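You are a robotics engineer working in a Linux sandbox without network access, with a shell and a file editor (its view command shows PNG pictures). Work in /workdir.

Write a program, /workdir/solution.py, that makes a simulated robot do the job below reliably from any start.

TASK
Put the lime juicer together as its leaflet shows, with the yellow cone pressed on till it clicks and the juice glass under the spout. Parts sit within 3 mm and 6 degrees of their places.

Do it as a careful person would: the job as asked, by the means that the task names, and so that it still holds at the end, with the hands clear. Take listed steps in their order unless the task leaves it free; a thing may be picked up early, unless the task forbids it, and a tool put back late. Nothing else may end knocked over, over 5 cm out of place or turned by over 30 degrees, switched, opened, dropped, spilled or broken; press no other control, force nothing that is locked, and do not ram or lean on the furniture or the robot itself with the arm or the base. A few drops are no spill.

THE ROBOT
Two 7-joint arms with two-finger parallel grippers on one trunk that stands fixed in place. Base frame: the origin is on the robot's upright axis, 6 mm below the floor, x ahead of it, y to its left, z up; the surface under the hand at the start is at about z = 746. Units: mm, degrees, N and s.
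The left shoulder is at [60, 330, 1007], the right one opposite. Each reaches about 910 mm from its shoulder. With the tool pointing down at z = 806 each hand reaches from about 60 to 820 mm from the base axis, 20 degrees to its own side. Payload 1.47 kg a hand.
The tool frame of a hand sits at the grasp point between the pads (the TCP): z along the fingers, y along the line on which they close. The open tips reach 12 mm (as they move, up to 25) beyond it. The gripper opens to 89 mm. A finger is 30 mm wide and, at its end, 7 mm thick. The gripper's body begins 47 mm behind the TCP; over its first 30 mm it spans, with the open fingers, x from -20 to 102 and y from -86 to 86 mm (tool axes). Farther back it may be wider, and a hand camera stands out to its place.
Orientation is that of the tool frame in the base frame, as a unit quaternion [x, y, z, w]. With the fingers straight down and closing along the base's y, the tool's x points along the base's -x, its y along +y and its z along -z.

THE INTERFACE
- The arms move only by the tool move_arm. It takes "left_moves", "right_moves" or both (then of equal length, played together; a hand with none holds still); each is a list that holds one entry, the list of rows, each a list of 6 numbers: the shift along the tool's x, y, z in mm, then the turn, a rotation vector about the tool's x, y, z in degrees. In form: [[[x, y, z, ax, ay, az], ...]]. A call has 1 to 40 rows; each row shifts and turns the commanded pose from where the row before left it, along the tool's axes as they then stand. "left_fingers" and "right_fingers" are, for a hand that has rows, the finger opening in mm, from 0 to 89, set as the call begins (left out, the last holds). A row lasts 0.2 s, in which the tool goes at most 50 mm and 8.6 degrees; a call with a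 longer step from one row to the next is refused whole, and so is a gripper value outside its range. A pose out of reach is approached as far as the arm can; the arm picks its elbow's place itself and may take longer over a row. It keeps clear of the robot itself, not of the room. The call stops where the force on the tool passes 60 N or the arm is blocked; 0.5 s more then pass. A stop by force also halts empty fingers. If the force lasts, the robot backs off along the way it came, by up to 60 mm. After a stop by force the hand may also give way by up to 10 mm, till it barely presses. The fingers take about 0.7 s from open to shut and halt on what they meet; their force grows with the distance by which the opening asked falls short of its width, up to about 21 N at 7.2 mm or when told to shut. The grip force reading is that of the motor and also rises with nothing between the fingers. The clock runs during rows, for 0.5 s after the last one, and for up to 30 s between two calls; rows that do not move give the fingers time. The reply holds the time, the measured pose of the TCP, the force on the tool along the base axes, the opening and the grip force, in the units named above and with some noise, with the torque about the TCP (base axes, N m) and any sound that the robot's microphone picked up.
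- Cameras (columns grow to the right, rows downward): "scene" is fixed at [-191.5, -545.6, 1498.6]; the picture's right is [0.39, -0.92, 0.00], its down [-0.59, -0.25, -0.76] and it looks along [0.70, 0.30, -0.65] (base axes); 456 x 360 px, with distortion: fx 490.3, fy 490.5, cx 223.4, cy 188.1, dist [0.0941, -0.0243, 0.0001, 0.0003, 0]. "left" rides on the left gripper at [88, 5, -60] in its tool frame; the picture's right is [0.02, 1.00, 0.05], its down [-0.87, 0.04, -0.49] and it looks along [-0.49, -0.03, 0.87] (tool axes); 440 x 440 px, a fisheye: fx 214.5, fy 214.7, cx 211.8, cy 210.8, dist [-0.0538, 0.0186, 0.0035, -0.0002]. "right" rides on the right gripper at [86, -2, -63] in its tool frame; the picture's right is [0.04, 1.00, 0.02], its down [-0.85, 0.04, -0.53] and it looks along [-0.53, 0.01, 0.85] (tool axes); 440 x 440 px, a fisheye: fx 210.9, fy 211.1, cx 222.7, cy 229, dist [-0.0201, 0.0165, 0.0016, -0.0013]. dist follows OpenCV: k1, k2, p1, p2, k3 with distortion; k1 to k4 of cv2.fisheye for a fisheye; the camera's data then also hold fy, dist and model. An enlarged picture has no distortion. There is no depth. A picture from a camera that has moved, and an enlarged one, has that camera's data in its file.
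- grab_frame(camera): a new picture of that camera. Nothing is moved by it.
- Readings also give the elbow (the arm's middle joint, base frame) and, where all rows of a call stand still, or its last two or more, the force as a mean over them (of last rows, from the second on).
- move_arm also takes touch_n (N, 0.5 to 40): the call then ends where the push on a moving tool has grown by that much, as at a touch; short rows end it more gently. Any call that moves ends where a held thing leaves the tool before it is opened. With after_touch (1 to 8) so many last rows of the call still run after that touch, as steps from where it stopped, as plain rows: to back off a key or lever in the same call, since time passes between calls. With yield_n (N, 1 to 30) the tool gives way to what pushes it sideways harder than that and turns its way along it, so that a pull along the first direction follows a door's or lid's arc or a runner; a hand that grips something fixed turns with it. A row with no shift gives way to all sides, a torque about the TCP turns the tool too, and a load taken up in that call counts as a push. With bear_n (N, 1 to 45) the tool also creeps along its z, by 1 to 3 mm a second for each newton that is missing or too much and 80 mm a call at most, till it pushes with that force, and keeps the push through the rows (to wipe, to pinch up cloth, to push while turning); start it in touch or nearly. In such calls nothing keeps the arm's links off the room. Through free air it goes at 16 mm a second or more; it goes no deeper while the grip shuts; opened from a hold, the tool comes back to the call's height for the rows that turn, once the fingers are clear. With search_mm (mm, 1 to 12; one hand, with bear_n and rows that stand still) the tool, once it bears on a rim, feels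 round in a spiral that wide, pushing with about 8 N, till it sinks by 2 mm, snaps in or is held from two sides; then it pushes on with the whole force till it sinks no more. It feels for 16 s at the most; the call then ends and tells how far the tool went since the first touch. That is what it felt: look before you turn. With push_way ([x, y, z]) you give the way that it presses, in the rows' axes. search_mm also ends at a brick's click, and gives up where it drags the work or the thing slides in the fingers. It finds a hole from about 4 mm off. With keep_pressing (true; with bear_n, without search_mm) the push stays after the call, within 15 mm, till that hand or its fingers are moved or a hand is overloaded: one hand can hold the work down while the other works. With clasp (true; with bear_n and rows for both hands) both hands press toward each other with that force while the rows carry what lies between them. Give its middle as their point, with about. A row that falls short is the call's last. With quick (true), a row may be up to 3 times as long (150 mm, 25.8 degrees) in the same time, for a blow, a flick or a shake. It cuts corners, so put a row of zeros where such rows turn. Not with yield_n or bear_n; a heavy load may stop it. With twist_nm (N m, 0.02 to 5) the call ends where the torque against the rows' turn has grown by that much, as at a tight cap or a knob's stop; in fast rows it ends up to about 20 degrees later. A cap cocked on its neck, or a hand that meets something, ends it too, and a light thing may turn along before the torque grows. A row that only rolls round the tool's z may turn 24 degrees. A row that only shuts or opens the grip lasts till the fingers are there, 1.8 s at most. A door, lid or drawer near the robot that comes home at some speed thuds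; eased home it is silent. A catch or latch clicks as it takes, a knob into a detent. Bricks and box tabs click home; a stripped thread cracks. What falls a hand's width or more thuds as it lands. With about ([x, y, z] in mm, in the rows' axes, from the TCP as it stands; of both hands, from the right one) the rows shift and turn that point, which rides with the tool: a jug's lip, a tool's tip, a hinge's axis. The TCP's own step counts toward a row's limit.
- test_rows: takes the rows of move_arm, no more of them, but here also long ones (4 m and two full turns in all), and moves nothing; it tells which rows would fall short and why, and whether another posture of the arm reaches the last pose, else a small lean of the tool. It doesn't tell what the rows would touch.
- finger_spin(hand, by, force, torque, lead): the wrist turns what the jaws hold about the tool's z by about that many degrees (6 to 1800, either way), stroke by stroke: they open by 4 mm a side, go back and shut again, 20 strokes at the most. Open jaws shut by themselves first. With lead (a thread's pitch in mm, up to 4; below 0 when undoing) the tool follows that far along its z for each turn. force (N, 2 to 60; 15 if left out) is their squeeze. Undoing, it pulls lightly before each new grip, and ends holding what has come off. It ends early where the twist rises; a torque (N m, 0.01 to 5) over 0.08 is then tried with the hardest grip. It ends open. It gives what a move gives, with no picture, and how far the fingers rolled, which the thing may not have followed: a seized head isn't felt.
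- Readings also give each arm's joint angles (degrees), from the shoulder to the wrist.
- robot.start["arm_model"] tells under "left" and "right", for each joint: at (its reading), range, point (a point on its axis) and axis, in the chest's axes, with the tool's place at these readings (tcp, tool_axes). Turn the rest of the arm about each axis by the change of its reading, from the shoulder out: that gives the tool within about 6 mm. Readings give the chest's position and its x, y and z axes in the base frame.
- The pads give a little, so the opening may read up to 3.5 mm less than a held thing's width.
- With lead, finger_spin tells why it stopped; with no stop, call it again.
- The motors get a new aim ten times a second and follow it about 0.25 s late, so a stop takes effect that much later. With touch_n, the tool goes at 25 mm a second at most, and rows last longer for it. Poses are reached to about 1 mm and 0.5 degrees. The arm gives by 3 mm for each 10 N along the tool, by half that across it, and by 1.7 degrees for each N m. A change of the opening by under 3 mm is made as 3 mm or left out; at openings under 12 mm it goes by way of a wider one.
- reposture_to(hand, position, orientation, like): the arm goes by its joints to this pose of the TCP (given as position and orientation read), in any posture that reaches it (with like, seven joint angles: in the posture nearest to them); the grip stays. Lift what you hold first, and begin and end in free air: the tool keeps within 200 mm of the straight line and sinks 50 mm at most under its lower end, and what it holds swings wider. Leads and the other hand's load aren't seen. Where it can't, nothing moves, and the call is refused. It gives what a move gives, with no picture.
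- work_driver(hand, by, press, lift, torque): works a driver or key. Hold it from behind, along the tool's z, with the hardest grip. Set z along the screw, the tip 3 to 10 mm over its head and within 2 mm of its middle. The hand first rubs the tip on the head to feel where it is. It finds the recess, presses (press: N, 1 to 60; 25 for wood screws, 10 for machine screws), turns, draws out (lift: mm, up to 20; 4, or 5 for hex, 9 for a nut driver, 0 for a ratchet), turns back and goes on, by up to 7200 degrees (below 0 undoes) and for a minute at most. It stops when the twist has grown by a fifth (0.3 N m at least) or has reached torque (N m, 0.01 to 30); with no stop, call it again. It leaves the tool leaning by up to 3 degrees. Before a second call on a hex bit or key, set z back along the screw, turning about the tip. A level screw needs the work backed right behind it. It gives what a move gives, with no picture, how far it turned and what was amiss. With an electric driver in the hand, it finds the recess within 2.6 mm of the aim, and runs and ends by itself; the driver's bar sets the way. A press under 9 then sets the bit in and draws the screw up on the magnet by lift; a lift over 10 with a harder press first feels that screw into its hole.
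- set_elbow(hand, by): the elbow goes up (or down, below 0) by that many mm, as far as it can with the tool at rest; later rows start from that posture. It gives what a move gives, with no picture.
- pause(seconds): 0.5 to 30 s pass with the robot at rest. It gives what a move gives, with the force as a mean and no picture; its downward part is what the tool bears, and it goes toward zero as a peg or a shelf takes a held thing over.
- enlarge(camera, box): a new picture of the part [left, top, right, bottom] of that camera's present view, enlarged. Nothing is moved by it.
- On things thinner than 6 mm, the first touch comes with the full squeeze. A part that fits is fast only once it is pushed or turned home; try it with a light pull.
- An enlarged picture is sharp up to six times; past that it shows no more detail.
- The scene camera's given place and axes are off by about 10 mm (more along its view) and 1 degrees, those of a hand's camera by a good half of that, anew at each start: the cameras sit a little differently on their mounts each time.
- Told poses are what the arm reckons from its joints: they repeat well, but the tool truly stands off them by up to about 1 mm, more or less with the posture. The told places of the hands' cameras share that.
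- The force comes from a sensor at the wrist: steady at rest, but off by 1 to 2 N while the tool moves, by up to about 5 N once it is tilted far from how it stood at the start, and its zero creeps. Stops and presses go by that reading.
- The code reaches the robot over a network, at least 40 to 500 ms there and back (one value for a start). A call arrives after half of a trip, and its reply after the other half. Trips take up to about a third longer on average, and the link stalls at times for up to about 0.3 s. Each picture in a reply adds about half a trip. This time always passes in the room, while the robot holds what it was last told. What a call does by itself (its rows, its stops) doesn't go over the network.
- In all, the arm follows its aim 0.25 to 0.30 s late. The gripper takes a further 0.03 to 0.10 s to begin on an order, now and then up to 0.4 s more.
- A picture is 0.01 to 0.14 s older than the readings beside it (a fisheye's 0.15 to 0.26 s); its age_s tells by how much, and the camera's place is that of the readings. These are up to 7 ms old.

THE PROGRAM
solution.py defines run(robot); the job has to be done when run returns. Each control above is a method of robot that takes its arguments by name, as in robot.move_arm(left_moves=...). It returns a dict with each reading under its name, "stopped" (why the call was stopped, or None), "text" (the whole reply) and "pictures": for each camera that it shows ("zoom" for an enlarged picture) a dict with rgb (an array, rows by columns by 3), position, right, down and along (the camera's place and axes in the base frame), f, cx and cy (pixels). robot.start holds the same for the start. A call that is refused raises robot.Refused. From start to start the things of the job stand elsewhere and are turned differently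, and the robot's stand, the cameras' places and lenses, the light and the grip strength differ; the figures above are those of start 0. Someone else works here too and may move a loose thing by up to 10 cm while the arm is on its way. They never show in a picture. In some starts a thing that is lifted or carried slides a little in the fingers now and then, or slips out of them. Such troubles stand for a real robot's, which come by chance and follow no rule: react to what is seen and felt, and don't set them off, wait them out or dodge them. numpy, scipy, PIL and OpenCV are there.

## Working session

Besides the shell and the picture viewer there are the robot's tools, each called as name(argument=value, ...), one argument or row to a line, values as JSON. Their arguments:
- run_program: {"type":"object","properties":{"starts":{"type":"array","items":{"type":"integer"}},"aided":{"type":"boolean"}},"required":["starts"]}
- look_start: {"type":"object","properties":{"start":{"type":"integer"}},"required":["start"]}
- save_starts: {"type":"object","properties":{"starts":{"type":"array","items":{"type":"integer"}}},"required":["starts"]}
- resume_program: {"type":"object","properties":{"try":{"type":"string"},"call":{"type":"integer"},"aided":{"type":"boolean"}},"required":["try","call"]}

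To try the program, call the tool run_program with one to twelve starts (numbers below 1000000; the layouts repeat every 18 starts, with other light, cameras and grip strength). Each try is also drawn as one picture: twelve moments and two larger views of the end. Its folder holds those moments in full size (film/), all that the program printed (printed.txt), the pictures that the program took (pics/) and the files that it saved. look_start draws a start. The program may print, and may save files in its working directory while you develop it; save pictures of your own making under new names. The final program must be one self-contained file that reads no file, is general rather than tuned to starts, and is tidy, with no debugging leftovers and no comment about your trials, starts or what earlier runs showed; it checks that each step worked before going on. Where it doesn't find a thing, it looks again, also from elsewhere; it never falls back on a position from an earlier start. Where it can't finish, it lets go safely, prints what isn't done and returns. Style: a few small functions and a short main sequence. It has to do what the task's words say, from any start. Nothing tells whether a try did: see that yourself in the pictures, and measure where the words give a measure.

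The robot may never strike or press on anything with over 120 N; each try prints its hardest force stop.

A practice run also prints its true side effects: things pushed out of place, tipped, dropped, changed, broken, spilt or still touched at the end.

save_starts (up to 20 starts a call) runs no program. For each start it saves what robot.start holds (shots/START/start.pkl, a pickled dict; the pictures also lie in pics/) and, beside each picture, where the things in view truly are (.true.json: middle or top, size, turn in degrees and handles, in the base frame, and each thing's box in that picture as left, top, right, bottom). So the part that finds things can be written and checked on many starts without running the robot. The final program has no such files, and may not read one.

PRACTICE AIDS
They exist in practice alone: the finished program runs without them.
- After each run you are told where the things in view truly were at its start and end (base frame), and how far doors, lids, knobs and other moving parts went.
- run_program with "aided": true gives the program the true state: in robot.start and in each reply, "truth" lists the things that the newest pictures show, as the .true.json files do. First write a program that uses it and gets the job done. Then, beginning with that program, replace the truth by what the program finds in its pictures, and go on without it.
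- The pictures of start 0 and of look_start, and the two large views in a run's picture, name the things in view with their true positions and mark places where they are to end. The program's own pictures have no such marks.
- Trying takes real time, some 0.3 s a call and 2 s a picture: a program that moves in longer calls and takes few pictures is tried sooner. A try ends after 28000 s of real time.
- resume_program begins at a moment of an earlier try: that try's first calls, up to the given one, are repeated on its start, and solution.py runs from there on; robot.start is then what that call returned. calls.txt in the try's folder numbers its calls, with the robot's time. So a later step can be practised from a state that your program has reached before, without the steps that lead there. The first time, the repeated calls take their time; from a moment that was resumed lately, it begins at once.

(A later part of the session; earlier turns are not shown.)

```bash
cd /workdir && wc src/*.py dev/z_dev.py && cat build.sh && cat src/c_task.py
```

```text
  481  3321 23824 src/a_vision.py
  186  1073  8624 src/b_arm.py
  571  3684 27572 src/c_task.py
  118   516  8547 dev/z_dev.py
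 1356  8594 68567 total
#!/bin/bash
cd /workdir; if [ "$1" = final ]; then cat src/a_vision.py src/b_arm.py src/c_task.py > solution.py; else cat src/a_vision.py src/b_arm.py src/c_task.py dev/z_dev.py > solution.py; fi
cat src/a_vision.py src/b_arm.py src/c_task.py > dev/sol.py; python3 -m py_compile solution.py


# ---------------------------------------------------------------- the work place

ORDER = [CUP, GRID, SPINDLE, GLASS, BOWL, SIEVE, SMALL_CONE, LARGE_CONE, COVER]
RESTS_ON = {GRID: CUP, GLASS: GRID, SIEVE: BOWL, SMALL_CONE: SPINDLE, LARGE_CONE: SMALL_CONE, COVER: SIEVE}
PLAINEST_FIRST = [SIEVE, BOWL, LARGE_CONE, SMALL_CONE, CUP, COVER, SPINDLE, GRID, GLASS]
WHOLE_BOARD = 130, 260


class Bench:
    """The arms, and what is known of where things are."""

    def __init__(self, robot):
        self.arms = [Arm(robot, 'left'), Arm(robot, 'right')]
        self.workers = []     # the arms that reach the juicer, once their cameras are calibrated
        self.board = self.base = None
        self.loose = {}       # poses of the parts still to be fitted
        self.last = {}        # where the parts that a hand went for were last known to be
        self.fitted = {}      # poses of the fitted parts, in the juicer's axes
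        self.bad_grips = []   # tool poses at which the fingers failed

    def things(self, without=None):
        poses = {BASE: self.base, **self.loose, **{part: self.base @ T for part, T in self.fitted.items()}}
        return {part: T for part, T in poses.items() if part is not without}

    def relief(self, without=None):
        return Relief(self.board, self.things(without))

    def top(self):
        return max(T[2, 3] + part.height for part, T in self.things().items())

    def seat(self, part):
        """Where a part belongs; this follows the part below where that sits a little off its middle."""
        below = RESTS_ON.get(part)
        off = self.fitted[below][:2, 3] - (below.seat[0] * part.size, 0) if below in self.fitted else np.zeros(2)
        off = off * (.4 if part is GLASS else .8)
        return self.base @ pose(part.seat[0] * part.size + off[0], off[1], part.seat[1] * part.size)

    def seated(self, part, T, leeway=0):
        off = inv(self.seat(part)) @ T
        turn = wrap(heading(off), part.period) if part.period > 90 else 0
        return (norm(off[:2, 3]) < part.play + leeway and -6 < off[2, 3] < 3.5
                and tilt(off) < 2 + 60 / part.radius and abs(turn) < 5)

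    def on_grid(self, part, T):
        return part is GLASS and norm((T - self.seat(part))[:3, 3]) < 25

    def free_place(self, arm):
        """A place on the board with room round it, at a handy distance from the arm."""
        places = self.board @ shifted(pose(), span(100, 20), span(260, 20))
        things = [*self.things().items(), (BOWL, self.seat(CUP))]
        room = np.min([norm((places - T)[:, :2, 3], axis=1) - part.radius for part, T in things], 0)
        return places[np.argmax(np.minimum(room, 120) - abs(norm(places[:, :2, 3] - arm.shoulder[:2], axis=1) - 490) / 4)]

    def nearest(self, T):
        return min(self.workers, key=lambda arm: norm(T[:3, 3] - arm.shoulder))

    def clicked(self):
        return any(arm.clicked for arm in self.arms)

    def look(self, arm, part, T):
        """An enlarged view of a part that is expected at T."""
        out = part.annex[0] / 7
        near = [(other, at) for other, at in self.things().items() if norm((at - T)[:2, 3]) < 150]
        return arm.look((T @ pose(out, 0, part.height * .6))[:3, 3], np.hypot(part.radius, part.height / 2) + out + 12, near)


def park(bench, arm):
    """Takes a hand up and out of the way, in front of its shoulder."""
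    home = pose(*arm.shoulder + (330, 70 * arm.sign, 90)) @ DOWN
    if norm((arm.tool - home)[:3, 3]) > 30:
        arm.rise(bench.top() + 85)
        arm.swing(home)


def travel(bench, arm, goal, opening=None):
    """Takes an empty hand over everything on the board to a pose."""
    for other in bench.arms:
        if other is not arm:
            park(bench, other)
    if norm((goal - arm.tool)[:2, 3]) > 25 or norm(six(inv(arm.tool) @ goal)[3:]) > 30:
        arm.rise(bench.top() + 85)
        arm.swing(at_least(goal, bench.top() + 85))
    if not np.allclose(arm.aim, goal) or opening is not None and abs(arm.read('opening') - opening) > 3:
        arm.go(at_least(goal, min(arm.tool[2, 3], bench.top() + 45)), goal, opening=opening)


def carry(bench, arm, part, held, goal):
    """Takes a held part over whatever stands in its way."""
    way = arm.way([goal], 15)
    points = apply(way, np.vstack([Gripper(part.width).skin(), apply(held, part.skin(8))]))
    gaps = np.minimum(bench.relief().gaps(points, 24), points[..., 2] - bench.board[2, 3] - 65)
    height = max((way[:, 2, 3] - gaps.min(1)).max() + 25, goal[2, 3])
    gently = [backed(arm.aim, by) for by in (3, 8, 15, 25)]
    arm.go(*gently, at_least(gently[-1], height), at_least(goal, height), goal, step=30)


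# ---------------------------------------------------------------- finding things

def vantage(arm, T, height, twist, aside=0):
    """A tool pose within easy reach from which to look at T."""
    return arm.drawn_in(pose(*T[:3, 3] + (0, 0, height), rz=arm.bearing(T) + twist) @ DOWN @ pose(y=aside), 605)


def look_round(bench, T):
    """Views of a place from four sides."""
    arm, views = bench.nearest(T), []
    for twist in np.array([135, 45, -45, -135]) * (1 if arm.twist(arm.tool) > 0 else -1):
        travel(bench, arm, at_least(vantage(arm, T, 190, twist), bench.top() + 85), opening=89)
        views.append(arm.look(T[:3, 3], 160))
    return views


def find_juicer(bench):
    """Finds board and juicer base roughly; if they don't show from where the hands are, from other places."""
    views = [arm.first_view for arm in bench.arms] if bench.board is None else []
    for twist in (110, -110, 0, None):
        if views:
            bench.board, size = find_board(views, bench.arms[0].shoulder[2] - 255)
            bench.base, score = search(views, BASE, Relief(bench.board, {}), bench.board, WHOLE_BOARD)
            if score > .6 * BASE.least:
                Part.size *= size
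                return
        if twist is None:
            raise Trouble('the juicer base is not in sight')
        for arm in bench.arms:
            park(bench, arm)
            arm.swing(vantage(arm, pose(*arm.shoulder + (420, -120 * arm.sign, 0)), 100, twist * arm.sign))
        views = [arm.look() for arm in bench.arms]


def fingertips(T, facing, lean):
    """The tool pose in which the shut fingers rest on a point."""
    return (pose(*T[:3, 3], rz=facing) @ pose(z=9 * abs(np.sin(np.radians(lean)))) @ DOWN
            @ pose(ry=lean) @ pose(z=-tip_length(0)))


def feel_deck(bench, arm, deck):
    """The pose of the base's top face with its height found by touch."""
    touch = min((fingertips(deck, arm.bearing(deck), lean) for lean in (0, 10, 20)), key=arm.strain)
    travel(bench, arm, raised(touch, 25), opening=0)
    felt = arm.feel_to(raised(touch, -25))
    deck = raised(deck, arm.tool[2, 3] - touch[2, 3])
    arm.go(raised(touch, 40))
    if not felt:
        raise Trouble('the fingers did not feel the juicer base')
    return deck


def calibrate(bench, arm):
    """Looks at the juicer base from all round and feels it; corrects the camera's mount and gives the base's pose."""
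    views, seen = [], []
    way = 1 if arm.twist(arm.tool) > 0 else -1
    for twist, height, aside in ((140, 300, 0), (100, 220, 50), (20, 290, -70), (-40, 220, 60), (-130, 250, -60)):
        travel(bench, arm, vantage(arm, bench.base, height, twist * way, aside), opening=89)
        views.append(bench.look(arm, BASE, bench.base))
        seen.append(spot(views[-1], BASE, seen[-1] if seen else bench.base, 21, 16 if seen else 32)[0])
        if scores(views[-1], BASE, seen[-1][None]) < .6 * BASE.least:
            raise Trouble('the juicer base is not where it was')
    deck = feel_deck(bench, arm, pose(*np.mean(seen, 0)[:3, 3], rz=heading(seen[-1])) @ pose(z=DECK * Part.size))
    base, size, mount = fit(views, BASE, deck @ pose(z=-DECK * Part.size), (20, 20, 0, 0, 0, 3, .04, 6, 6, 6, .7, .7, .7),
                            pivot=deck, first=seen, reaches=(3, 3, 2, 2, 1.3, 1))
    Part.size *= size
    for view in views:
        view.mount = arm.mount @ mount
    if min(scores(view, BASE, base[None]) for view in views) < BASE.least:
        raise Trouble('the juicer base moved while it was looked at')
    arm.mount = arm.mount @ mount
    return base


def survey(bench):
    """Looks over the whole board for the parts that are still loose."""
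    views = []
    for y, twist in ((-210, 120), (-110, -120), (110, 120), (210, -120)):
        over = bench.board @ pose(20, y)
        arm = bench.nearest(over)
        travel(bench, arm, at_least(vantage(arm, over, 260, twist), bench.top() + 85), opening=89)
        views.append(arm.look())
    bench.board = fit(views, BOARD, raised(bench.board, bench.base[2, 3] - bench.board[2, 3]),
                      (10, 10, 0, 0, 0, 2), reaches=(10, 5, 3, 2))[0]
    bench.loose = {}
    for part in PLAINEST_FIRST:
        if part not in bench.fitted:
            T, score = search(views, part, bench.relief(), bench.board, WHOLE_BOARD)
            if score > .55 * part.least:
                bench.loose[part] = T


def get_ready(bench):
    """Finds the juicer, calibrates the arms that reach it, and finds the parts."""
< truncated lines 235-303 >
...ench.fitted:
            bench.last[part] = bench.base @ bench.fitted.pop(part)
        elif part in bench.loose:
            continue
        return


def inspect(bench):
    views = look_round(bench, bench.base @ pose(30, 0, 70))
    follow_juicer(bench, views)
    views.sort(key=lambda view: -view.eye(bench.base)[0])
    check_stack(bench, views[:2], [CUP, GRID, GLASS])
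    check_stack(bench, views, [SPINDLE, BOWL, SIEVE, SMALL_CONE, LARGE_CONE, COVER])


# ---------------------------------------------------------------- choosing a grip

FACINGS = np.arange(0, 360, 10)
TURNS = np.array([pose(rz=facing) for facing in FACINGS])
Move = namedtuple('Move', 'cost arm take put to_seat')


def grip_pose(part, lean, side=1):
    """The tool's pose in the axes of the gripped part; with a lean of over 90 degrees it comes from the part's foot."""
    sine, cosine = abs(np.sin(np.radians(lean))), abs(np.cos(np.radians(lean)))
    height = part.tips * part.size + 11 * sine if abs(lean) <= 90 else part.height - 6 - 11 * sine
    past_axis = 11 * min(1, abs(lean) / 45) ** 2
    if abs(lean) > 35:        # the tips must stay off the table under a lying part
        past_axis = min(past_axis, part.width / 2 - 2 - 15 * cosine)
    return (pose(past_axis * np.sign(lean), side * part.aside * part.size, height) @ DOWN
            @ pose(ry=lean) @ pose(z=-tip_length(part.width * part.size)))


def clear_of(part, T, tool, by):
    """The pose of a gripping tool, lifted till its fingers are that far over the part."""
    return backed(tool, part.height - part.tips + part.width / 2 * np.sin(np.radians(tilt(T))) + by)


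def lookout(part, tool):
    """From where a hand that holds the part sees past it to its seat."""
    return at_least(tool @ pose(-18, 0, -85), tool[2, 3] + part.entry + 30)


def crowding(relief, tools, opening):
    """How close the gripper comes to other things at each of these poses; 0 if it is well clear."""
    skin = Gripper(opening).skin()
    points, back = apply(tools, skin), tip_length(opening) - skin[:, 2]
    return sum(cost * (relief.gaps(points, margin) < np.minimum(margin, back / 4 - 1)).any(1)
               for margin, cost in ((0, 80), (2, 10), (4, 3), (8, 1), (12, .5)))


def blindness(relief, tools):
    """How far other things would block the camera's view of the fingers, a little over each of these poses."""
    points = apply(tools, np.linspace((87, 0, -90), (26, 0, -15), 12))
    return sum(cost * (relief.gaps(points, margin) < 0).any(1) for margin, cost in ((0, 10), (24, 3)))


def moves(bench, relief, arm, part, T, place=None, lying=False):
    """For each lean of the fingers, the arm's easiest way to take a part from T to its seat or to a place on the board."""
    def strain(*tools):
        return max(map(arm.strain, tools))

    def known(tool):
        return (30 * sum(norm(six(inv(bad) @ tool)) < 15 for bad in bench.bad_grips)
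                - .2 * (norm(six(inv(arm.tool) @ tool)[3:]) < 10))

    to_seat = place is None
    goal = bench.seat(part) if to_seat else raised(place, part.radius * lying)
    misfit = 5000 * (np.subtract.outer(FACINGS, FACINGS) % (part.period * to_seat or 10) > 0)
    if part is BOWL:          # the camera should see its spout
        misfit = misfit + (wrap(FACINGS) / 35) ** 2
    leans = [lean for lean in (0, 7, 14, 21, 30, 45, 60, 90, 135) if lean <= 30 + tilt(T) * (part.radius < 50)]
    for lean, side in product({*leans, *np.negative(leans)}, (1, -1)[:1 + (part.aside > 0)]):
        rests = goal @ TURNS @ pose(ry=90 * np.sign(lean) * lying) @ pose(z=-part.height / 2 * lying)
        takes, puts = T @ TURNS @ grip_pose(part, lean, side), rests @ grip_pose(part, lean, side)
        take_cost = crowding(relief, takes, part.width + 16) + [strain(tool, raised(tool, 70)) + known(tool) for tool in takes]
        put_cost = crowding(relief, raised(puts, part.drop + 1), part.width + 13) + [strain(tool, lookout(part, tool)) for tool in puts]
        take_cost, put_cost = take_cost + blindness(relief, takes), put_cost + blindness(relief, puts)
        if lying:             # it should be easy to set upright from there
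            put_cost += [strain(rest @ grip_pose(part, 45 * np.sign(lean))) for rest in rests]
        if part is SPINDLE and to_seat and lean > 20:
            put_cost += 20    # the camera would not see its square foot
        turn = np.subtract.outer([arm.twist(tool) for tool in takes], [arm.twist(tool) for tool in puts])
        cost = np.add.outer(take_cost, put_cost) + misfit + abs(turn) / 120 + 12 * (not to_seat) + 33 * lying
        i, j = np.unravel_index(cost.argmin(), cost.shape)
        yield Move(cost[i, j], arm, takes[i], puts[j], to_seat)


def plan(bench, part, T):
    """The easiest move of a part to its seat; if it lies too awkwardly for that, to a free place first."""
    relief = bench.relief(without=part)
    options = [move for arm in bench.workers for move in moves(bench, relief, arm, part, T)]
    if min(move.cost for move in options) > 12:
        for arm, lying in product(bench.workers, [False] * (part is not SPINDLE) + [True] * int(tilt(T) > 50)):
            options += moves(bench, relief, arm, part, T, bench.free_place(arm), lying)
    best = min(options, key=lambda move: move.cost)
    if best.cost > 1000:
        raise Trouble(f'no hand can take the {part.name} as it lies')
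    return best


# ---------------------------------------------------------------- fitting one part

def relocate(bench, view, thing, near):
    """Corrects the place of the base or of a fitted part by how far it shows shifted near a pose."""
    known = bench.things()[thing]
    T, score = spot(view, thing, known, 6)
    shift = pose(*(T @ inv(known) @ near - near)[:2, 3])
    if score < .6 * thing.least or norm(shift[:2, 3]) > 6:
        raise Trouble(f'the {thing.name} is not where it was')
    if thing is BASE:
        bench.base = shift @ known
    else:
        bench.fitted[thing] = inv(bench.base) @ shift @ known


def sight(bench, arm, part, T, lean):
    """The exact pose of a part that is expected at T, under the hand."""
    view = bench.look(arm, part, T)
    T, score = spot(view, part, T, lean=lean)
    if score < part.least - .07:
        raise Trouble(f'the {part.name} is not where it should be')
    if bench.on_grid(part, T):
        relocate(bench, view, BASE, T)
    return T


def hover(bench, part):
    """Goes over a loose part and looks at it closely; gives its pose and the move planned for it."""
    T = bench.last[part] = bench.loose.pop(part)
    for _ in range(3):
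        move = plan(bench, part, T)
        travel(bench, move.arm, clear_of(part, T, move.take, 37), opening=part.width + 16)
        change = sight(bench, move.arm, part, T, lean=2 * (tilt(T) > .1)) @ inv(T)
        T, move = change @ T, move._replace(take=change @ move.take)
        if norm(six(change)[3:]) < 8:
            break
    return T, move


def pick(bench, arm, part, T, take):
    """Takes hold of a part; gives its pose in the tool's axes."""
    bench.bad_grips.append(take)
    arm.go(clear_of(part, T, take, 12))
    if arm.feel_to(take) and arm.tool[2, 3] > take[2, 3] + 3 + part.drop:
        raise Trouble(f'the fingers met something on their way to the {part.name}')
    arm.fingers(0)
    if abs(arm.read('opening') - part.width * part.size) > 2.5 + part.width / 15:
        let_go(arm, part, T)
        raise Trouble(f'the fingers missed the {part.name}')
    bench.bad_grips.clear()
    return inv(arm.tool) @ T


def in_hand(bench, arm, part, held):
    """Looks how the part sits in the fingers now; it may have slid or swung between them."""
    T, pads = arm.tool @ held, arm.tool @ pose(z=12)
    view = bench.look(arm, part, T)
    slides = np.array(list(product(span(9, 1.5), np.arange(-9, 27, 1.5), span(15, 3))))
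    poses = np.array([pads @ pose(x, 0, z, ry=swing) @ inv(pads) @ T for x, z, swing in slides])
    slid = poses[np.argmax(scores(view, part, poses) - norm(slides, axis=1) / 200)]
    slid = fit([view], part, slid, (2, .4, 2, .7, 2, 0, .005), pivot=pads)[0]
    firm = fit([view], part, T, (.3, .4, .05, .2, .2, 0, .02), pivot=pads)[0]
    doubt = .04 + min(norm(six(inv(pads) @ slid @ inv(T) @ pads)), 12) / 120
    T = slid if scores(view, part, slid[None]) > scores(view, part, firm[None]) + doubt else firm
    if part.period:
        marked = fit([view], part, turned([view], part, T, 180 if part is SPINDLE else 20), (.5, .5, .5, 0, 0, 6))[0]
        T = T @ pose(rz=heading(inv(T) @ marked))
    if scores(view, part, T[None]) < .6 * part.least or not arm.grips():
        raise Trouble(f'the {part.name} no longer sits in the fingers as it was taken')
    return inv(arm.tool) @ T


def find_seat(bench, arm, part, held):
    """Looks past the held part at what it is to rest on."""
    seat = bench.seat(part)
    below = [BASE] * (part is GLASS) + [RESTS_ON.get(part, BASE)]
    view = arm.look(seat[:3, 3], below[0].radius + 25, [*bench.things().items(), (part, arm.tool @ held)])
    for thing in below:
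        relocate(bench, view, thing, seat)


def bring(bench, arm, part, held, put):
    """Brings a held part over its seat. The glass comes from the side if the spout is already there."""
    if part is GLASS and BOWL in bench.fitted:
        put = pose(*45 * bench.base[:2, 0], -12) @ put
    carry(bench, arm, part, held, lookout(part, put))
    find_seat(bench, arm, part, held)
    arm.go(raised(put, part.entry + 23), step=20)


def lower(bench, arm, part, held, seat):
    """Lowers the held part into its seat by touch; where it catches, looks again and tries close by."""
    nearby = [(0, 0), (0, 0), (1, 0), (-1, 0), (0, 1), (0, -1), (2, 0), (-2, 0), (1, 1), (-1, -1), (-1, 1), (1, -1)]
    for attempt, (x, y) in enumerate(nearby):
        held = in_hand(bench, arm, part, held)
        now = heading(inv(seat) @ arm.tool @ held)
        turn = min(np.arange(0, 360, part.period) if part.period else [now],
                   key=lambda a: abs(wrap(a - now)) / 10 + arm.strain(seat @ pose(rz=a) @ inv(held)))
        goal = pose(*.8 * arm.tool[:2, :2] @ (x, y)) @ seat @ pose(rz=turn) @ inv(held)
        arm.go(at_least(arm.aim, goal[2, 3] + part.entry + 4), raised(goal, part.entry + 4), step=10)
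        if not (arm.feel_to(raised(goal, -8)) and arm.grips()):
            raise Trouble(f'the {part.name} did not meet its seat')
        if arm.tool[2, 3] - goal[2, 3] < part.drop + min(2.3 + attempt / 2, 4.3):
            return seat @ pose(rz=turn)
        arm.go(raised(goal, part.entry + 10), step=10)
    raise Trouble(f'the {part.name} does not go into its seat')


def set_down(bench, arm, part, held, put):
    """Sets a held part on the board; gives its pose."""
    if norm((arm.tool - put)[:3, 3]) > 30 or norm(six(inv(arm.tool) @ put)[3:]) > 5:
        carry(bench, arm, part, held, raised(put, 25))
    arm.feel_to(raised(put, -10))
    return put @ held


def let_go(arm, part, T):
    arm.play(arm.rows([backed(arm.aim, 1.5)], 9) + [STILL] * 2, part.width + 13)
    arm.go(clear_of(part, T, arm.tool, 30), step=12)


def move_part(bench, part):
    """Makes the move planned for a part, unless it turns out to be in its seat; gives the pose in which it then shows."""
    T, (_, arm, take, put, to_seat) = hover(bench, part)
    if bench.seated(part, T):
        return T
    held = pick(bench, arm, part, T, take)
    try:
        if to_seat and not bench.on_grid(part, T):
            bring(bench, arm, part, held, put)
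        T = lower(bench, arm, part, held, bench.seat(part)) if to_seat else set_down(bench, arm, part, held, put)
    except Trouble:
        bench.last[part] = arm.tool @ held
        arm.fingers(0)
        if arm.grips():
            bench.loose[part] = set_down(bench, arm, part, held, take)
            let_go(arm, part, T)
        raise
    bench.last[part] = T
    let_go(arm, part, T)
    return sight(bench, arm, part, T, lean=2 * (not to_seat or part not in (SPINDLE, SMALL_CONE, LARGE_CONE)))


def fit_part(bench, part):
    """Puts a part in its seat, and sets it right if it then doesn't sit well."""
    if part not in bench.loose:
        find_again(bench, part)
    for leeway in (0, 0, .5, 1):
        T = move_part(bench, part)
        if bench.seated(part, T, leeway) or part is SMALL_CONE and bench.clicked():
            bench.fitted[part] = inv(bench.base) @ T
            return
        bench.loose[part] = T
    del bench.loose[part]
    raise Trouble(f'the {part.name} sits off its place')


def press_cone(bench):
    """Presses on the yellow cone's tip with shut fingers, in short strokes of growing force, till it clicks."""
    def sunk(by):             # the arm gives way outward under the load, so it aims a little inward
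        return pose(*-by / 4 * pose(rz=arm.bearing(tool))[:2, 0], -by) @ tool

    tip = bench.things()[SMALL_CONE] @ pose(z=SMALL_CONE.height)
    options = [(arm, fingertips(tip, facing, lean)) for arm, lean, facing in product(bench.workers, span(15, 5), span(180, 15))]
    arm, tool = min(options, key=lambda o: o[0].strain(raised(o[1], 15)) + (180 - tilt(o[1])) / 3 + o[0].stretch(o[1]) / 500)
    travel(bench, arm, raised(tool, 25), opening=0)
    for start, force in ((-5, 30), (-5, 40), (6, 40)):
        if not arm.clicked:
            arm.go(sunk(-8), sunk(start), step=10)
            arm.play(arm.rows([sunk(55)], 5), touch_n=force)
    arm.go(raised(tool, 40), step=12)
    if not arm.clicked:
        raise Trouble('the yellow cone did not click')


# ---------------------------------------------------------------- the job

def assemble(bench):
    """Does whatever is still to be done, in the leaflet's order."""
    for part in ORDER:
        if part not in bench.fitted:
            fit_part(bench, part)
        if part is SMALL_CONE and not bench.clicked():
            press_cone(bench)
            bench.loose[GLASS] = bench.base @ bench.fitted.pop(GLASS)  # the push may have shaken it off its place
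            fit_part(bench, GLASS)


def undone(bench):
    missing = [f'the {part.name} is not in its place' for part in ORDER if part not in bench.fitted]
    return missing + ['the yellow cone has not clicked'] * (not bench.clicked())


def run(robot):
    bench, setbacks = Bench(robot), Counter()
    while max(setbacks.values(), default=0) < 6:
        try:
            (inspect if bench.workers else get_ready)(bench)
            if not undone(bench):
                break
            assemble(bench)
        except (Trouble, robot.Refused) as trouble:
            print(f'Setback: {trouble}.')
        setbacks[len(undone(bench))] += 1
    for arm in bench.arms:
        try:
            park(bench, arm)
        except (Trouble, robot.Refused) as trouble:
            print(f'The {arm.side} hand could not withdraw: {trouble}.')
    print('Not done: ' + '; '.join(undone(bench)) + '.' if undone(bench) else 'The juicer is together.')
```

```bash
cd /workdir && cat src/b_arm.py && cat dev/z_dev.py
```

```text
# ---------------------------------------------------------------- the arms

DOWN = pose(rx=180)           # fingers down, camera toward +x
STILL = [0.0] * 6
FULL_STRETCH = 640            # from shoulder to wrist


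def tip_length(opening):
    """How far the finger tips reach beyond the TCP; they swing on links 55 mm long."""
    return np.sqrt(55 ** 2 - (opening / 2 - 9) ** 2) - 29.7


def raised(T, by):
    return pose(z=by) @ T


def at_least(T, height):
    return raised(T, max(0, height - T[2, 3]))


def backed(tool, by):
    """The tool pose drawn upward along the faces of its fingers."""
    up = (0, 0, 1) - tool[2, 1] * tool[:3, 1]
    return pose(*by * up / norm(up)) @ tool


@dataclass
class Gripper:
    """The gripper's shape at one opening, in the tool's axes."""
    opening: float

    def holds(self, points):
        x, out = abs(points[..., 0]), abs(points[..., 1]) - self.opening / 2
        back = tip_length(self.opening) - points[..., 2]
        fingers = (x < 17) & (back > -1.5) & (out > -.8) & (out < np.where(back < 38, 15, 50))
        return fingers | (x < 28) & (points[..., 2] < -45)

    def skin(self):
        half, tip = self.opening / 2, tip_length(self.opening)
        corners = [(15, half, tip), (15, half + 7, tip), (8, half + 14, tip - 9), (15, half + 20, tip - 42),
                   (8, half + 50, -55), (22, 50, -50), (25, 0, -50), (25, 45, -77), (47, 25, -77), (47, 35, -170), (47, 40, -280)]
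        edge = np.vstack([np.linspace(a, b, 4, endpoint=False) for a, b in zip(corners, corners[1:])])
        camera = [(x, y, z) for x, z in ((78, -68), (87, -63), (95, -58), (110, -82)) for y in span(16, 8)]
        return np.vstack([*[edge * (x, y, 1) for x, y in product(span(1, .5), (1, -1))], camera])


class Arm:
    def __init__(self, robot, side):
        self.robot, self.side, self.reply = robot, side, robot.start
        self.sign = 1 if side == 'left' else -1
        self.shoulder = np.add(robot.start['chest position'], robot.start['arm_model'][side]['point'][0])
        self.offset = np.zeros(3)  # makes its reckoning agree with the other arm's
        self.aim = self.tool       # the commanded pose, from which rows count
        self.lens = robot.start['pictures'][side]
        self.mount, self.white = np.eye(4), white_of(self.lens)
        self.first_view = View(self.lens, self.mount, self.white)
        self.bracket = inv(self.tool) @ self.first_view.told
        self.clicked = False

    def read(self, name):
        return np.array(self.reply[f'{self.side}_{name}'])

    @property
    def tool(self):
        return pose(*self.read('position') + self.offset, *Rotation.from_quat(self.read('orientation')).as_rotvec(degrees=True))

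    def bearing(self, T):
        x, y, _ = T[:3, 3] - self.shoulder
        return np.degrees(np.arctan2(y, x))

    def twist(self, T):
        """How far the wrist is turned from its middle with the tool at this pose."""
        return wrap(heading(T) - self.bearing(T))

    def stretch(self, T):
        """The distance from shoulder to wrist with the tool at this pose."""
        x, y, z = (self.shoulder - T[:3, 3]) @ T[:3, :3]
        return np.hypot(np.hypot(x, y) - 76, z + 247)

    def strain(self, T):
        """How awkward a pose is: 0 for an easy one, 1000 and more for one out of reach."""
        stretch, lean = self.stretch(T), 180 - tilt(T)
        return (1000 * (stretch > FULL_STRETCH or lean > 65) + (max(0, stretch - 595) / 18) ** 2
                + (max(0, 280 - stretch) / 25) ** 2 + (self.twist(T) / 150) ** 10 + (lean / 14) ** 2)

    def drawn_in(self, T, stretch=FULL_STRETCH + 3):
        """The pose, drawn back toward the shoulder as far as the arm's length asks."""
        toward = (self.shoulder - T[:3, 3])[:2]
        for _ in range(int(norm(toward))):
            if self.stretch(T) <= stretch:
                break
            T = pose(*toward / norm(toward)) @ T
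        return T

    def way(self, stops, step):
        """Poses from here through these stops; the wrist turns the way that keeps it off its end stop."""
        poses = [self.aim]
        wrist = self.sign * self.read('joint angles')[6]
        twist = wrist + wrap(self.twist(self.aim) - wrist)
        for stop in stops:
            start, goal = poses[-1], self.twist(stop)
            if abs(goal) > 165 and goal * twist < 0:
                goal += 360 * np.sign(twist)
            spin, twist = goal + self.bearing(stop) - twist - self.bearing(start), goal
            shift = (stop - start)[:3, 3]
            rest = six(inv(start) @ pose(rz=-spin) @ stop)[3:]
            n = int(max(norm(shift) / step, (abs(spin) + norm(rest)) / 8)) + 1
            poses += [pose(*start[:3, 3] + shift * t, rz=spin * t) @ pose(0, 0, 0, *six(start)[3:]) @ pose(0, 0, 0, *rest * t)
                      for t in np.arange(1, n + 1) / n]
        return np.array([self.aim, *map(self.drawn_in, poses[1:])])

    def rows(self, stops, step):
        poses = self.way(stops, step)
        return [six(inv(a) @ b).tolist() for a, b in zip(poses, poses[1:])]

    def note(self, reply, aim):
        """Takes in the reply to a move; tells whether the move ran to its end."""
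        self.reply = reply
        self.clicked |= any(sound in str(reply.get('heard')) for sound in ('snap', 'click'))
        give = 2.5 + norm(self.read('contact_force'))
        self.aim = self.tool if reply['stopped'] or norm(six(inv(aim) @ self.tool)) > give else aim
        return not reply['stopped']

    def play(self, rows, opening=None, **options):
        """Plays rows; tells whether they all ran."""
        if opening is not None:
            options[f'{self.side}_fingers'] = float(min(opening, 89))
        for k in range(0, len(rows), 40):
            aim = self.aim
            for row in rows[k:k + 40]:
                aim = aim @ pose(*row)
            if not self.note(self.robot.move_arm(**{f'{self.side}_moves': [rows[k:k + 40]]}, **options), aim):
                return False
        return True

    def go(self, *stops, step=36, opening=None):
        if not self.play(self.rows(stops, step) + [STILL], opening):
            raise Trouble(self.reply['stopped'])
        if norm((self.tool - self.drawn_in(stops[-1]))[:3, 3]) > 25:
            raise Trouble(f'the {self.side} hand fell short of its aim')

    def swing(self, T):
        """Goes to about this pose by the joints, and ends with the elbow on top, clear of the room."""
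        T = self.drawn_in(T, 610)
        twist = np.clip(self.twist(T), -155, 155)
        T = pose(*T[:3, 3], rz=twist - self.twist(T)) @ pose(*-T[:3, 3]) @ T
        reply = self.robot.reposture_to(
            hand=self.side, position=(T[:3, 3] - self.offset).tolist(),
            orientation=Rotation.from_matrix(T[:3, :3]).as_quat().tolist(),
            like=[float(-self.sign * self.bearing(T @ pose(z=-247))), 0, 0, 90, 0, 90, float(self.sign * twist)])
        if not self.note(reply, T):
            raise Trouble(reply['stopped'])

    def feel_to(self, T):
        """Goes slowly toward a pose; tells whether it touched something on the way."""
        return not self.play(self.rows([T], 2.5), touch_n=4)

    def fingers(self, opening):
        self.play([STILL] * 3, opening)

    def grips(self):
        """Whether the shut fingers have something between them."""
        return self.read('opening') > 1.5

    def rise(self, height):
        if self.tool[2, 3] < height - 5:
            self.go(at_least(self.tool, height), step=30)

    def look(self, at=None, radius=0, blockers=()):
        """A new view: the whole one, or one enlarged to a ball round a point."""
        picture, blur = None, 1
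        if at is not None:
            centre = apply(inv(self.tool @ self.bracket @ self.mount), at[None])[0]
            middle = project(self.lens, centre)
            half = np.clip(self.lens['f'] * np.arctan(radius / norm(centre)), 37, 150)
            room = 230 - norm(middle - (self.lens['cx'], self.lens['cy']))
            if room > .85 * half:
                half = min(half, room)
                box = np.clip([middle - half, middle + half], 0, self.lens['rgb'].shape[1::-1])
                picture = self.robot.enlarge(camera=self.side, box=[int(v) for v in box.flat])['pictures']['zoom']
                blur = max(1.5, .5 * picture['f'] / norm(centre))
        picture = picture or self.robot.grab_frame(camera=self.side)['pictures'][self.side]
        return View({**picture, 'position': picture['position'] + self.offset}, self.mount, self.white, blur,
                    [*blockers, (Gripper(self.read('opening')), self.tool)])


# ======== DEV WRAPPER (logging only)
import pickle as _pk, time as _time, traceback as _tb, builtins as _bi
_LEAF=False; _LOG=open('log.txt','w'); _TR={}; _VIEWS=[]; _S={'n':0,'t':0,'elb':9999}
_TN={'yellow cone':'small cone','orange cone':'large cone'}
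np.set_printoptions(precision=1,suppress=True,linewidth=200)
def _log(*a): _bi.print(f"[{_S['n']} {_S['t']:.0f}s]",*a,file=_LOG,flush=True)
_MAXSET=4; _DROP=.45; _SHIFT=0; _ONLY=''
def print(*a):
    _log('PRINT',*a); _bi.print(*[str(x)[:110] for x in a]); _S['set']=_S.get('set',0)+str(a[0]).startswith('Setback')
    if _S['set']>=_MAXSET: _S['set']=-99; raise RuntimeError('dev stop')
class _Proxy:
    def __init__(s,r): s._r=r; s.start=r.start; s.Refused=r.Refused; s._t(r.start)
    def _t(s,r):
        for t in r.get('truth') or []:
            o=_TR.get(t['name']); _TR[t['name']]=t
            if o and t['name']!=_S.get('part') and norm(np.subtract(o['centre'],t['centre']))>4: _log('TRUTH MOVED',t['name'],o['centre'],t['centre'],'yaw',o.get('yaw'),t.get('yaw'),'tilt',t.get('tilt'))
    def __getattr__(s,k):
        def f(**kw):
            sd='left' if 'left_moves' in kw else 'right'; fake=False
            if k=='move_arm' and _S.get('drop') is not None:
                rows=kw[sd+'_moves'][0]; j=_S['drop']; _S['drop']-=len(rows)
                if j<len(rows):
                    _S['drop']=None; _S['set']=0; fake=True
                    if j: s._r.move_arm(**{**kw,sd+'_moves':[rows[:j]]}); _S['n']+=1
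                    s._r.move_arm(**{sd+'_moves':[[[x/3 for x in rows[j]],STILL]],sd+'_fingers':_S['w']+7}); _S['n']+=1
                    kw={sd+'_moves':[[STILL]*2],sd+'_fingers':0}
            r=getattr(s._r,k)(**kw); _S['n']+=1
            if fake: r['stopped']='injected drop'; _log('EVENT DROP',_S['part'],r[sd+'_position'],'o',r[sd+'_opening'])
            _S['t']=r.get('time_s',_S['t']); s._t(r)
            if k in('move_arm','reposture_to','set_elbow'):
                sd=kw.get('hand') or ('left' if 'left_moves' in kw else 'right'); g=lambda n:r[f'{sd}_{n}']
                ex=[l[:170] for l in r['text'].split('\n') if not l.startswith(('left_','right_','chest','time_s','stops so far')) and 'joints allow' not in l]
                ex=['touch' if 'changed by as much' in l else l for l in ex]
                _S['elb']=min(_S['elb'],g('elbow')[2])
                _log('   mv',sd[0],len(kw[sd+'_moves'][0]) if k=='move_arm' else k[:3],g('position'),'F',g('contact_force'),'o',g('opening'),'j',[int(x) for x in g('joint angles')],'e',[int(x) for x in g('elbow')])
                if ex and ex!=['touch']: _log('EVENT',ex)
            return r
        return f
def _true(part):
    t=_TR.get(_TN.get(part.name,part.name))
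    if not t: return None
    return np.array(t['centre'])-pose(rz=t['yaw']-90)[:3,0]*part.size*{'juicer base':38.9,'juice bowl':15.5}.get(t['name'],0),t['yaw']-90,t['tilt']
def _err(part,T):
    g=_true(part); c=(T@pose(z=part.height/2))[:3,3]
    return f"{T[:3,3]} h{heading(T):.1f} t{tilt(T):.1f}"+(f" ERR {c-g[0]} yaw {wrap(heading(T)-g[1],part.period) if part.period else 0:.1f} truetilt {g[2]}" if g else '')
def _wrapf(name,after=None,before=None):
    f=globals()[name]
    def g(*a,**k):
        try:
            if before: before(*a,**k)
        except Exception as e: _log('devError',name,repr(e))
        r=f(*a,**k)
        try:
            if after: after(r,*a,**k)
        except Exception as e: _log('devError',name,repr(e))
        return r
    globals()[name]=g
_vi=View.__init__
def _vinit(s,picture,mount,white,blur=1,blockers=()):
    _vi(s,picture,mount,white,blur,blockers); s.k=len(_VIEWS)
    _VIEWS.append(dict(n=_S['n'],png=cv2.imencode('.png',picture['rgb'])[1],hand=_S.pop('hand',None),picture={k:v for k,v in picture.items() if k!='rgb'},mount=mount,white=white,blur=blur,size=Part.size,blockers=[(getattr(b,'name',None) or float(b.opening),T) for b,T in blockers],truth=dict(_TR),uses=[]))
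View.__init__=_vinit
def _a_scores(r,view,part,poses,*a,**k):
    if len(poses)==1: _S['score']=r[0]; _VIEWS[view.k]['uses'].append((part.name,poses[0],r[0]))
_wrapf('scores',_a_scores)
_wrapf('spot',lambda r,view,part,*a,**k:_log(' spot',part.name,f'v{view.k} score {r[1]:.2f}',_err(part,r[0])))
_wrapf('search',lambda r,views,part,*a,**k:_log(' search',part.name,'fallen' if k else '',f'v{views[0].k}.. {r[1]:.2f} cpu {_time.process_time()-_S["c"]:.0f}',_err(part,r[0])),lambda *a,**k:_S.update(c=_time.process_time()))
_wrapf('calibrate',lambda r,bench,arm:_log('CAL',arm.side,np.round(six(arm.mount),1).tolist(),f'size {Part.size:.4f} min {min(v["uses"][-1][2] for v in _VIEWS[-5:]):.2f}',_err(BASE,r)))
def _a_in(r,bench,arm,part,held):
    c=six(pose(z=-12)@r@inv(held)@pose(z=12))
    _log(' in_hand' if norm(c[[0,2,4]])<1.5 else 'SLID',part.name,f"v{len(_VIEWS)-1} slid/firm/used {[round(float(u[2]),2) for u in _VIEWS[-1]['uses'][-3:]]}",'change',c,_err(part,arm.tool@r))
_wrapf('in_hand',_a_in,lambda bench,arm,part,held:_S.update(hand=(arm.tool,held)))
def _dump(bench): return dict(base=bench.base,board=bench.board,loose={p.name:T for p,T in bench.loose.items()},fitted={p.name:T for p,T in bench.fitted.items()},workers=[a.side for a in bench.workers])
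def _b_plan(bench,part,T): _S.update(part=_TN.get(part.name,part.name)); _VIEWS[-1].setdefault('plans',[]).append((part.name,T,_dump(bench)))
_wrapf('plan',lambda r,bench,part,T:_log('PLAN' if r.to_seat else 'PLAN RELAY',part.name,r.arm.side,f'cost {r.cost:.1f}',*[f'| psi {r.arm.twist(t):.0f} lean {180-tilt(t):.0f} str {r.arm.stretch(t):.0f}' for t in r[2:4]],'crowd',crowding(bench.relief(part),np.array([r.take,raised(r.put,part.drop+1)]),part.width+16)),_b_plan)
_wrapf('hunt',lambda r,bench,views,part,*a:_log('HUNT',part.name,f'v{views[0].k} {r[1]:.2f}',_err(part,r[0])),lambda bench,views,part,*a:_VIEWS[views[0].k].update(hunt=(part.name,a,_dump(bench))))
_wrapf('lower',lambda r,bench,arm,part,held,seat:_log(' lowered',part.name,'tries',len(_VIEWS)-_S['v0'],(arm.tool@held-seat)[:3,3]),lambda *a:_S.update(v0=len(_VIEWS)))
_sd=Bench.seated
def _seated(bench,part,T,*a,**k):
    r=_sd(bench,part,T,*a,**k)
    if norm((T-bench.seat(part))[:3,3])<30: _log(' seated' if r else 'UNSEATED',part.name,six(inv(bench.seat(part))@T)[:3],f't{tilt(T):.1f}')
    return r
Bench.seated=_seated
_wrapf('standing_near',lambda r,bench,views,part,T,reach:reach or _log('INSPECT',part.name,f'v{views[0].k} {r[1]:.2f}',_err(part,r[0])))
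def _a_pick(r,bench,arm,part,T,take):
    if part.name not in _S['picked'] and _S['rng'].random()<_DROP and (not _ONLY or set(part.name.split())&set(_ONLY.split())): _S.update(drop=int(_S['rng'].integers(3,28)),w=part.width)
    _S['picked'].add(part.name)
_wrapf('pick',_a_pick)
_wrapf('let_go',None,lambda *a:_S.update(drop=None))
def _b_fit(bench,part):
    if part in bench.loose and part.name not in _S['shifted'] and _S['rng'].random()<_SHIFT:
        d=_S['rng'].uniform(-60,60,2); bench.loose[part]=pose(*d)@bench.loose[part]; _S['set']=0; _log('EVENT SHIFT',part.name,d)
    _S['shifted'].add(part.name)
_wrapf('fit_part',None,_b_fit)
_TS=[1.0,.983,.972,.987,1.012,.956,1.01,1.008,1.002,.989,.946,.95]
_run=run
def run(robot):
    _S.update(picked=set(),shifted=set(),rng=np.random.default_rng(int(robot.start['pictures']['left']['rgb'].sum())))
    p=_Proxy(robot); t0=_time.process_time()
    if _LEAF:
        for sd,y in (('left',190),('right',-190)):
            a=Arm(p,sd); c=project(a.lens,apply(inv(a.first_view.told),np.array([[875.,y,887]]))[0])
            p.enlarge(camera=sd,box=[int(v) for v in np.clip([c-75,c+75],0,439).flat])
    try: _run(p)
    except Exception: print('CRASH'); _log(_tb.format_exc())
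    if _TR:
        for c in ('scene','left','right'): p.grab_frame(camera=c)
        Part.size=sum(_TR['juicer base']['size']+_TR['dust cover']['size']+_TR['juice bowl']['size'])/1076.85
        b=_true(BASE); B=pose(*b[0]-(0,0,BASE.height/2),rz=b[1]); bad=[]; out=[]
        for part in ORDER:
            g=_true(part); e=g[0]-(B@pose(part.seat[0]*part.size,0,part.seat[1]*part.size+part.height/2))[:3,3]; y=wrap(g[1]-b[1],part.period) if part.period else 0
            out.append(f"{part.name.split()[-1]} {norm(e):.1f}"+(f"/{y:.0f}" if part.period else '')+(f"/t{g[2]}" if g[2] else ''))
            if norm(e)>3 or abs(y)>6 or g[2]>5: bad.append(part.name)
        _log('RESULT','OK' if not bad else f'BAD {len(bad)}',' '.join(out))
    _log(f"END cpu {_time.process_time()-t0:.0f} views {len(_VIEWS)} low elbow {_S['elb']}")
    _pk.dump(_VIEWS,open('views.pkl','wb'))
```

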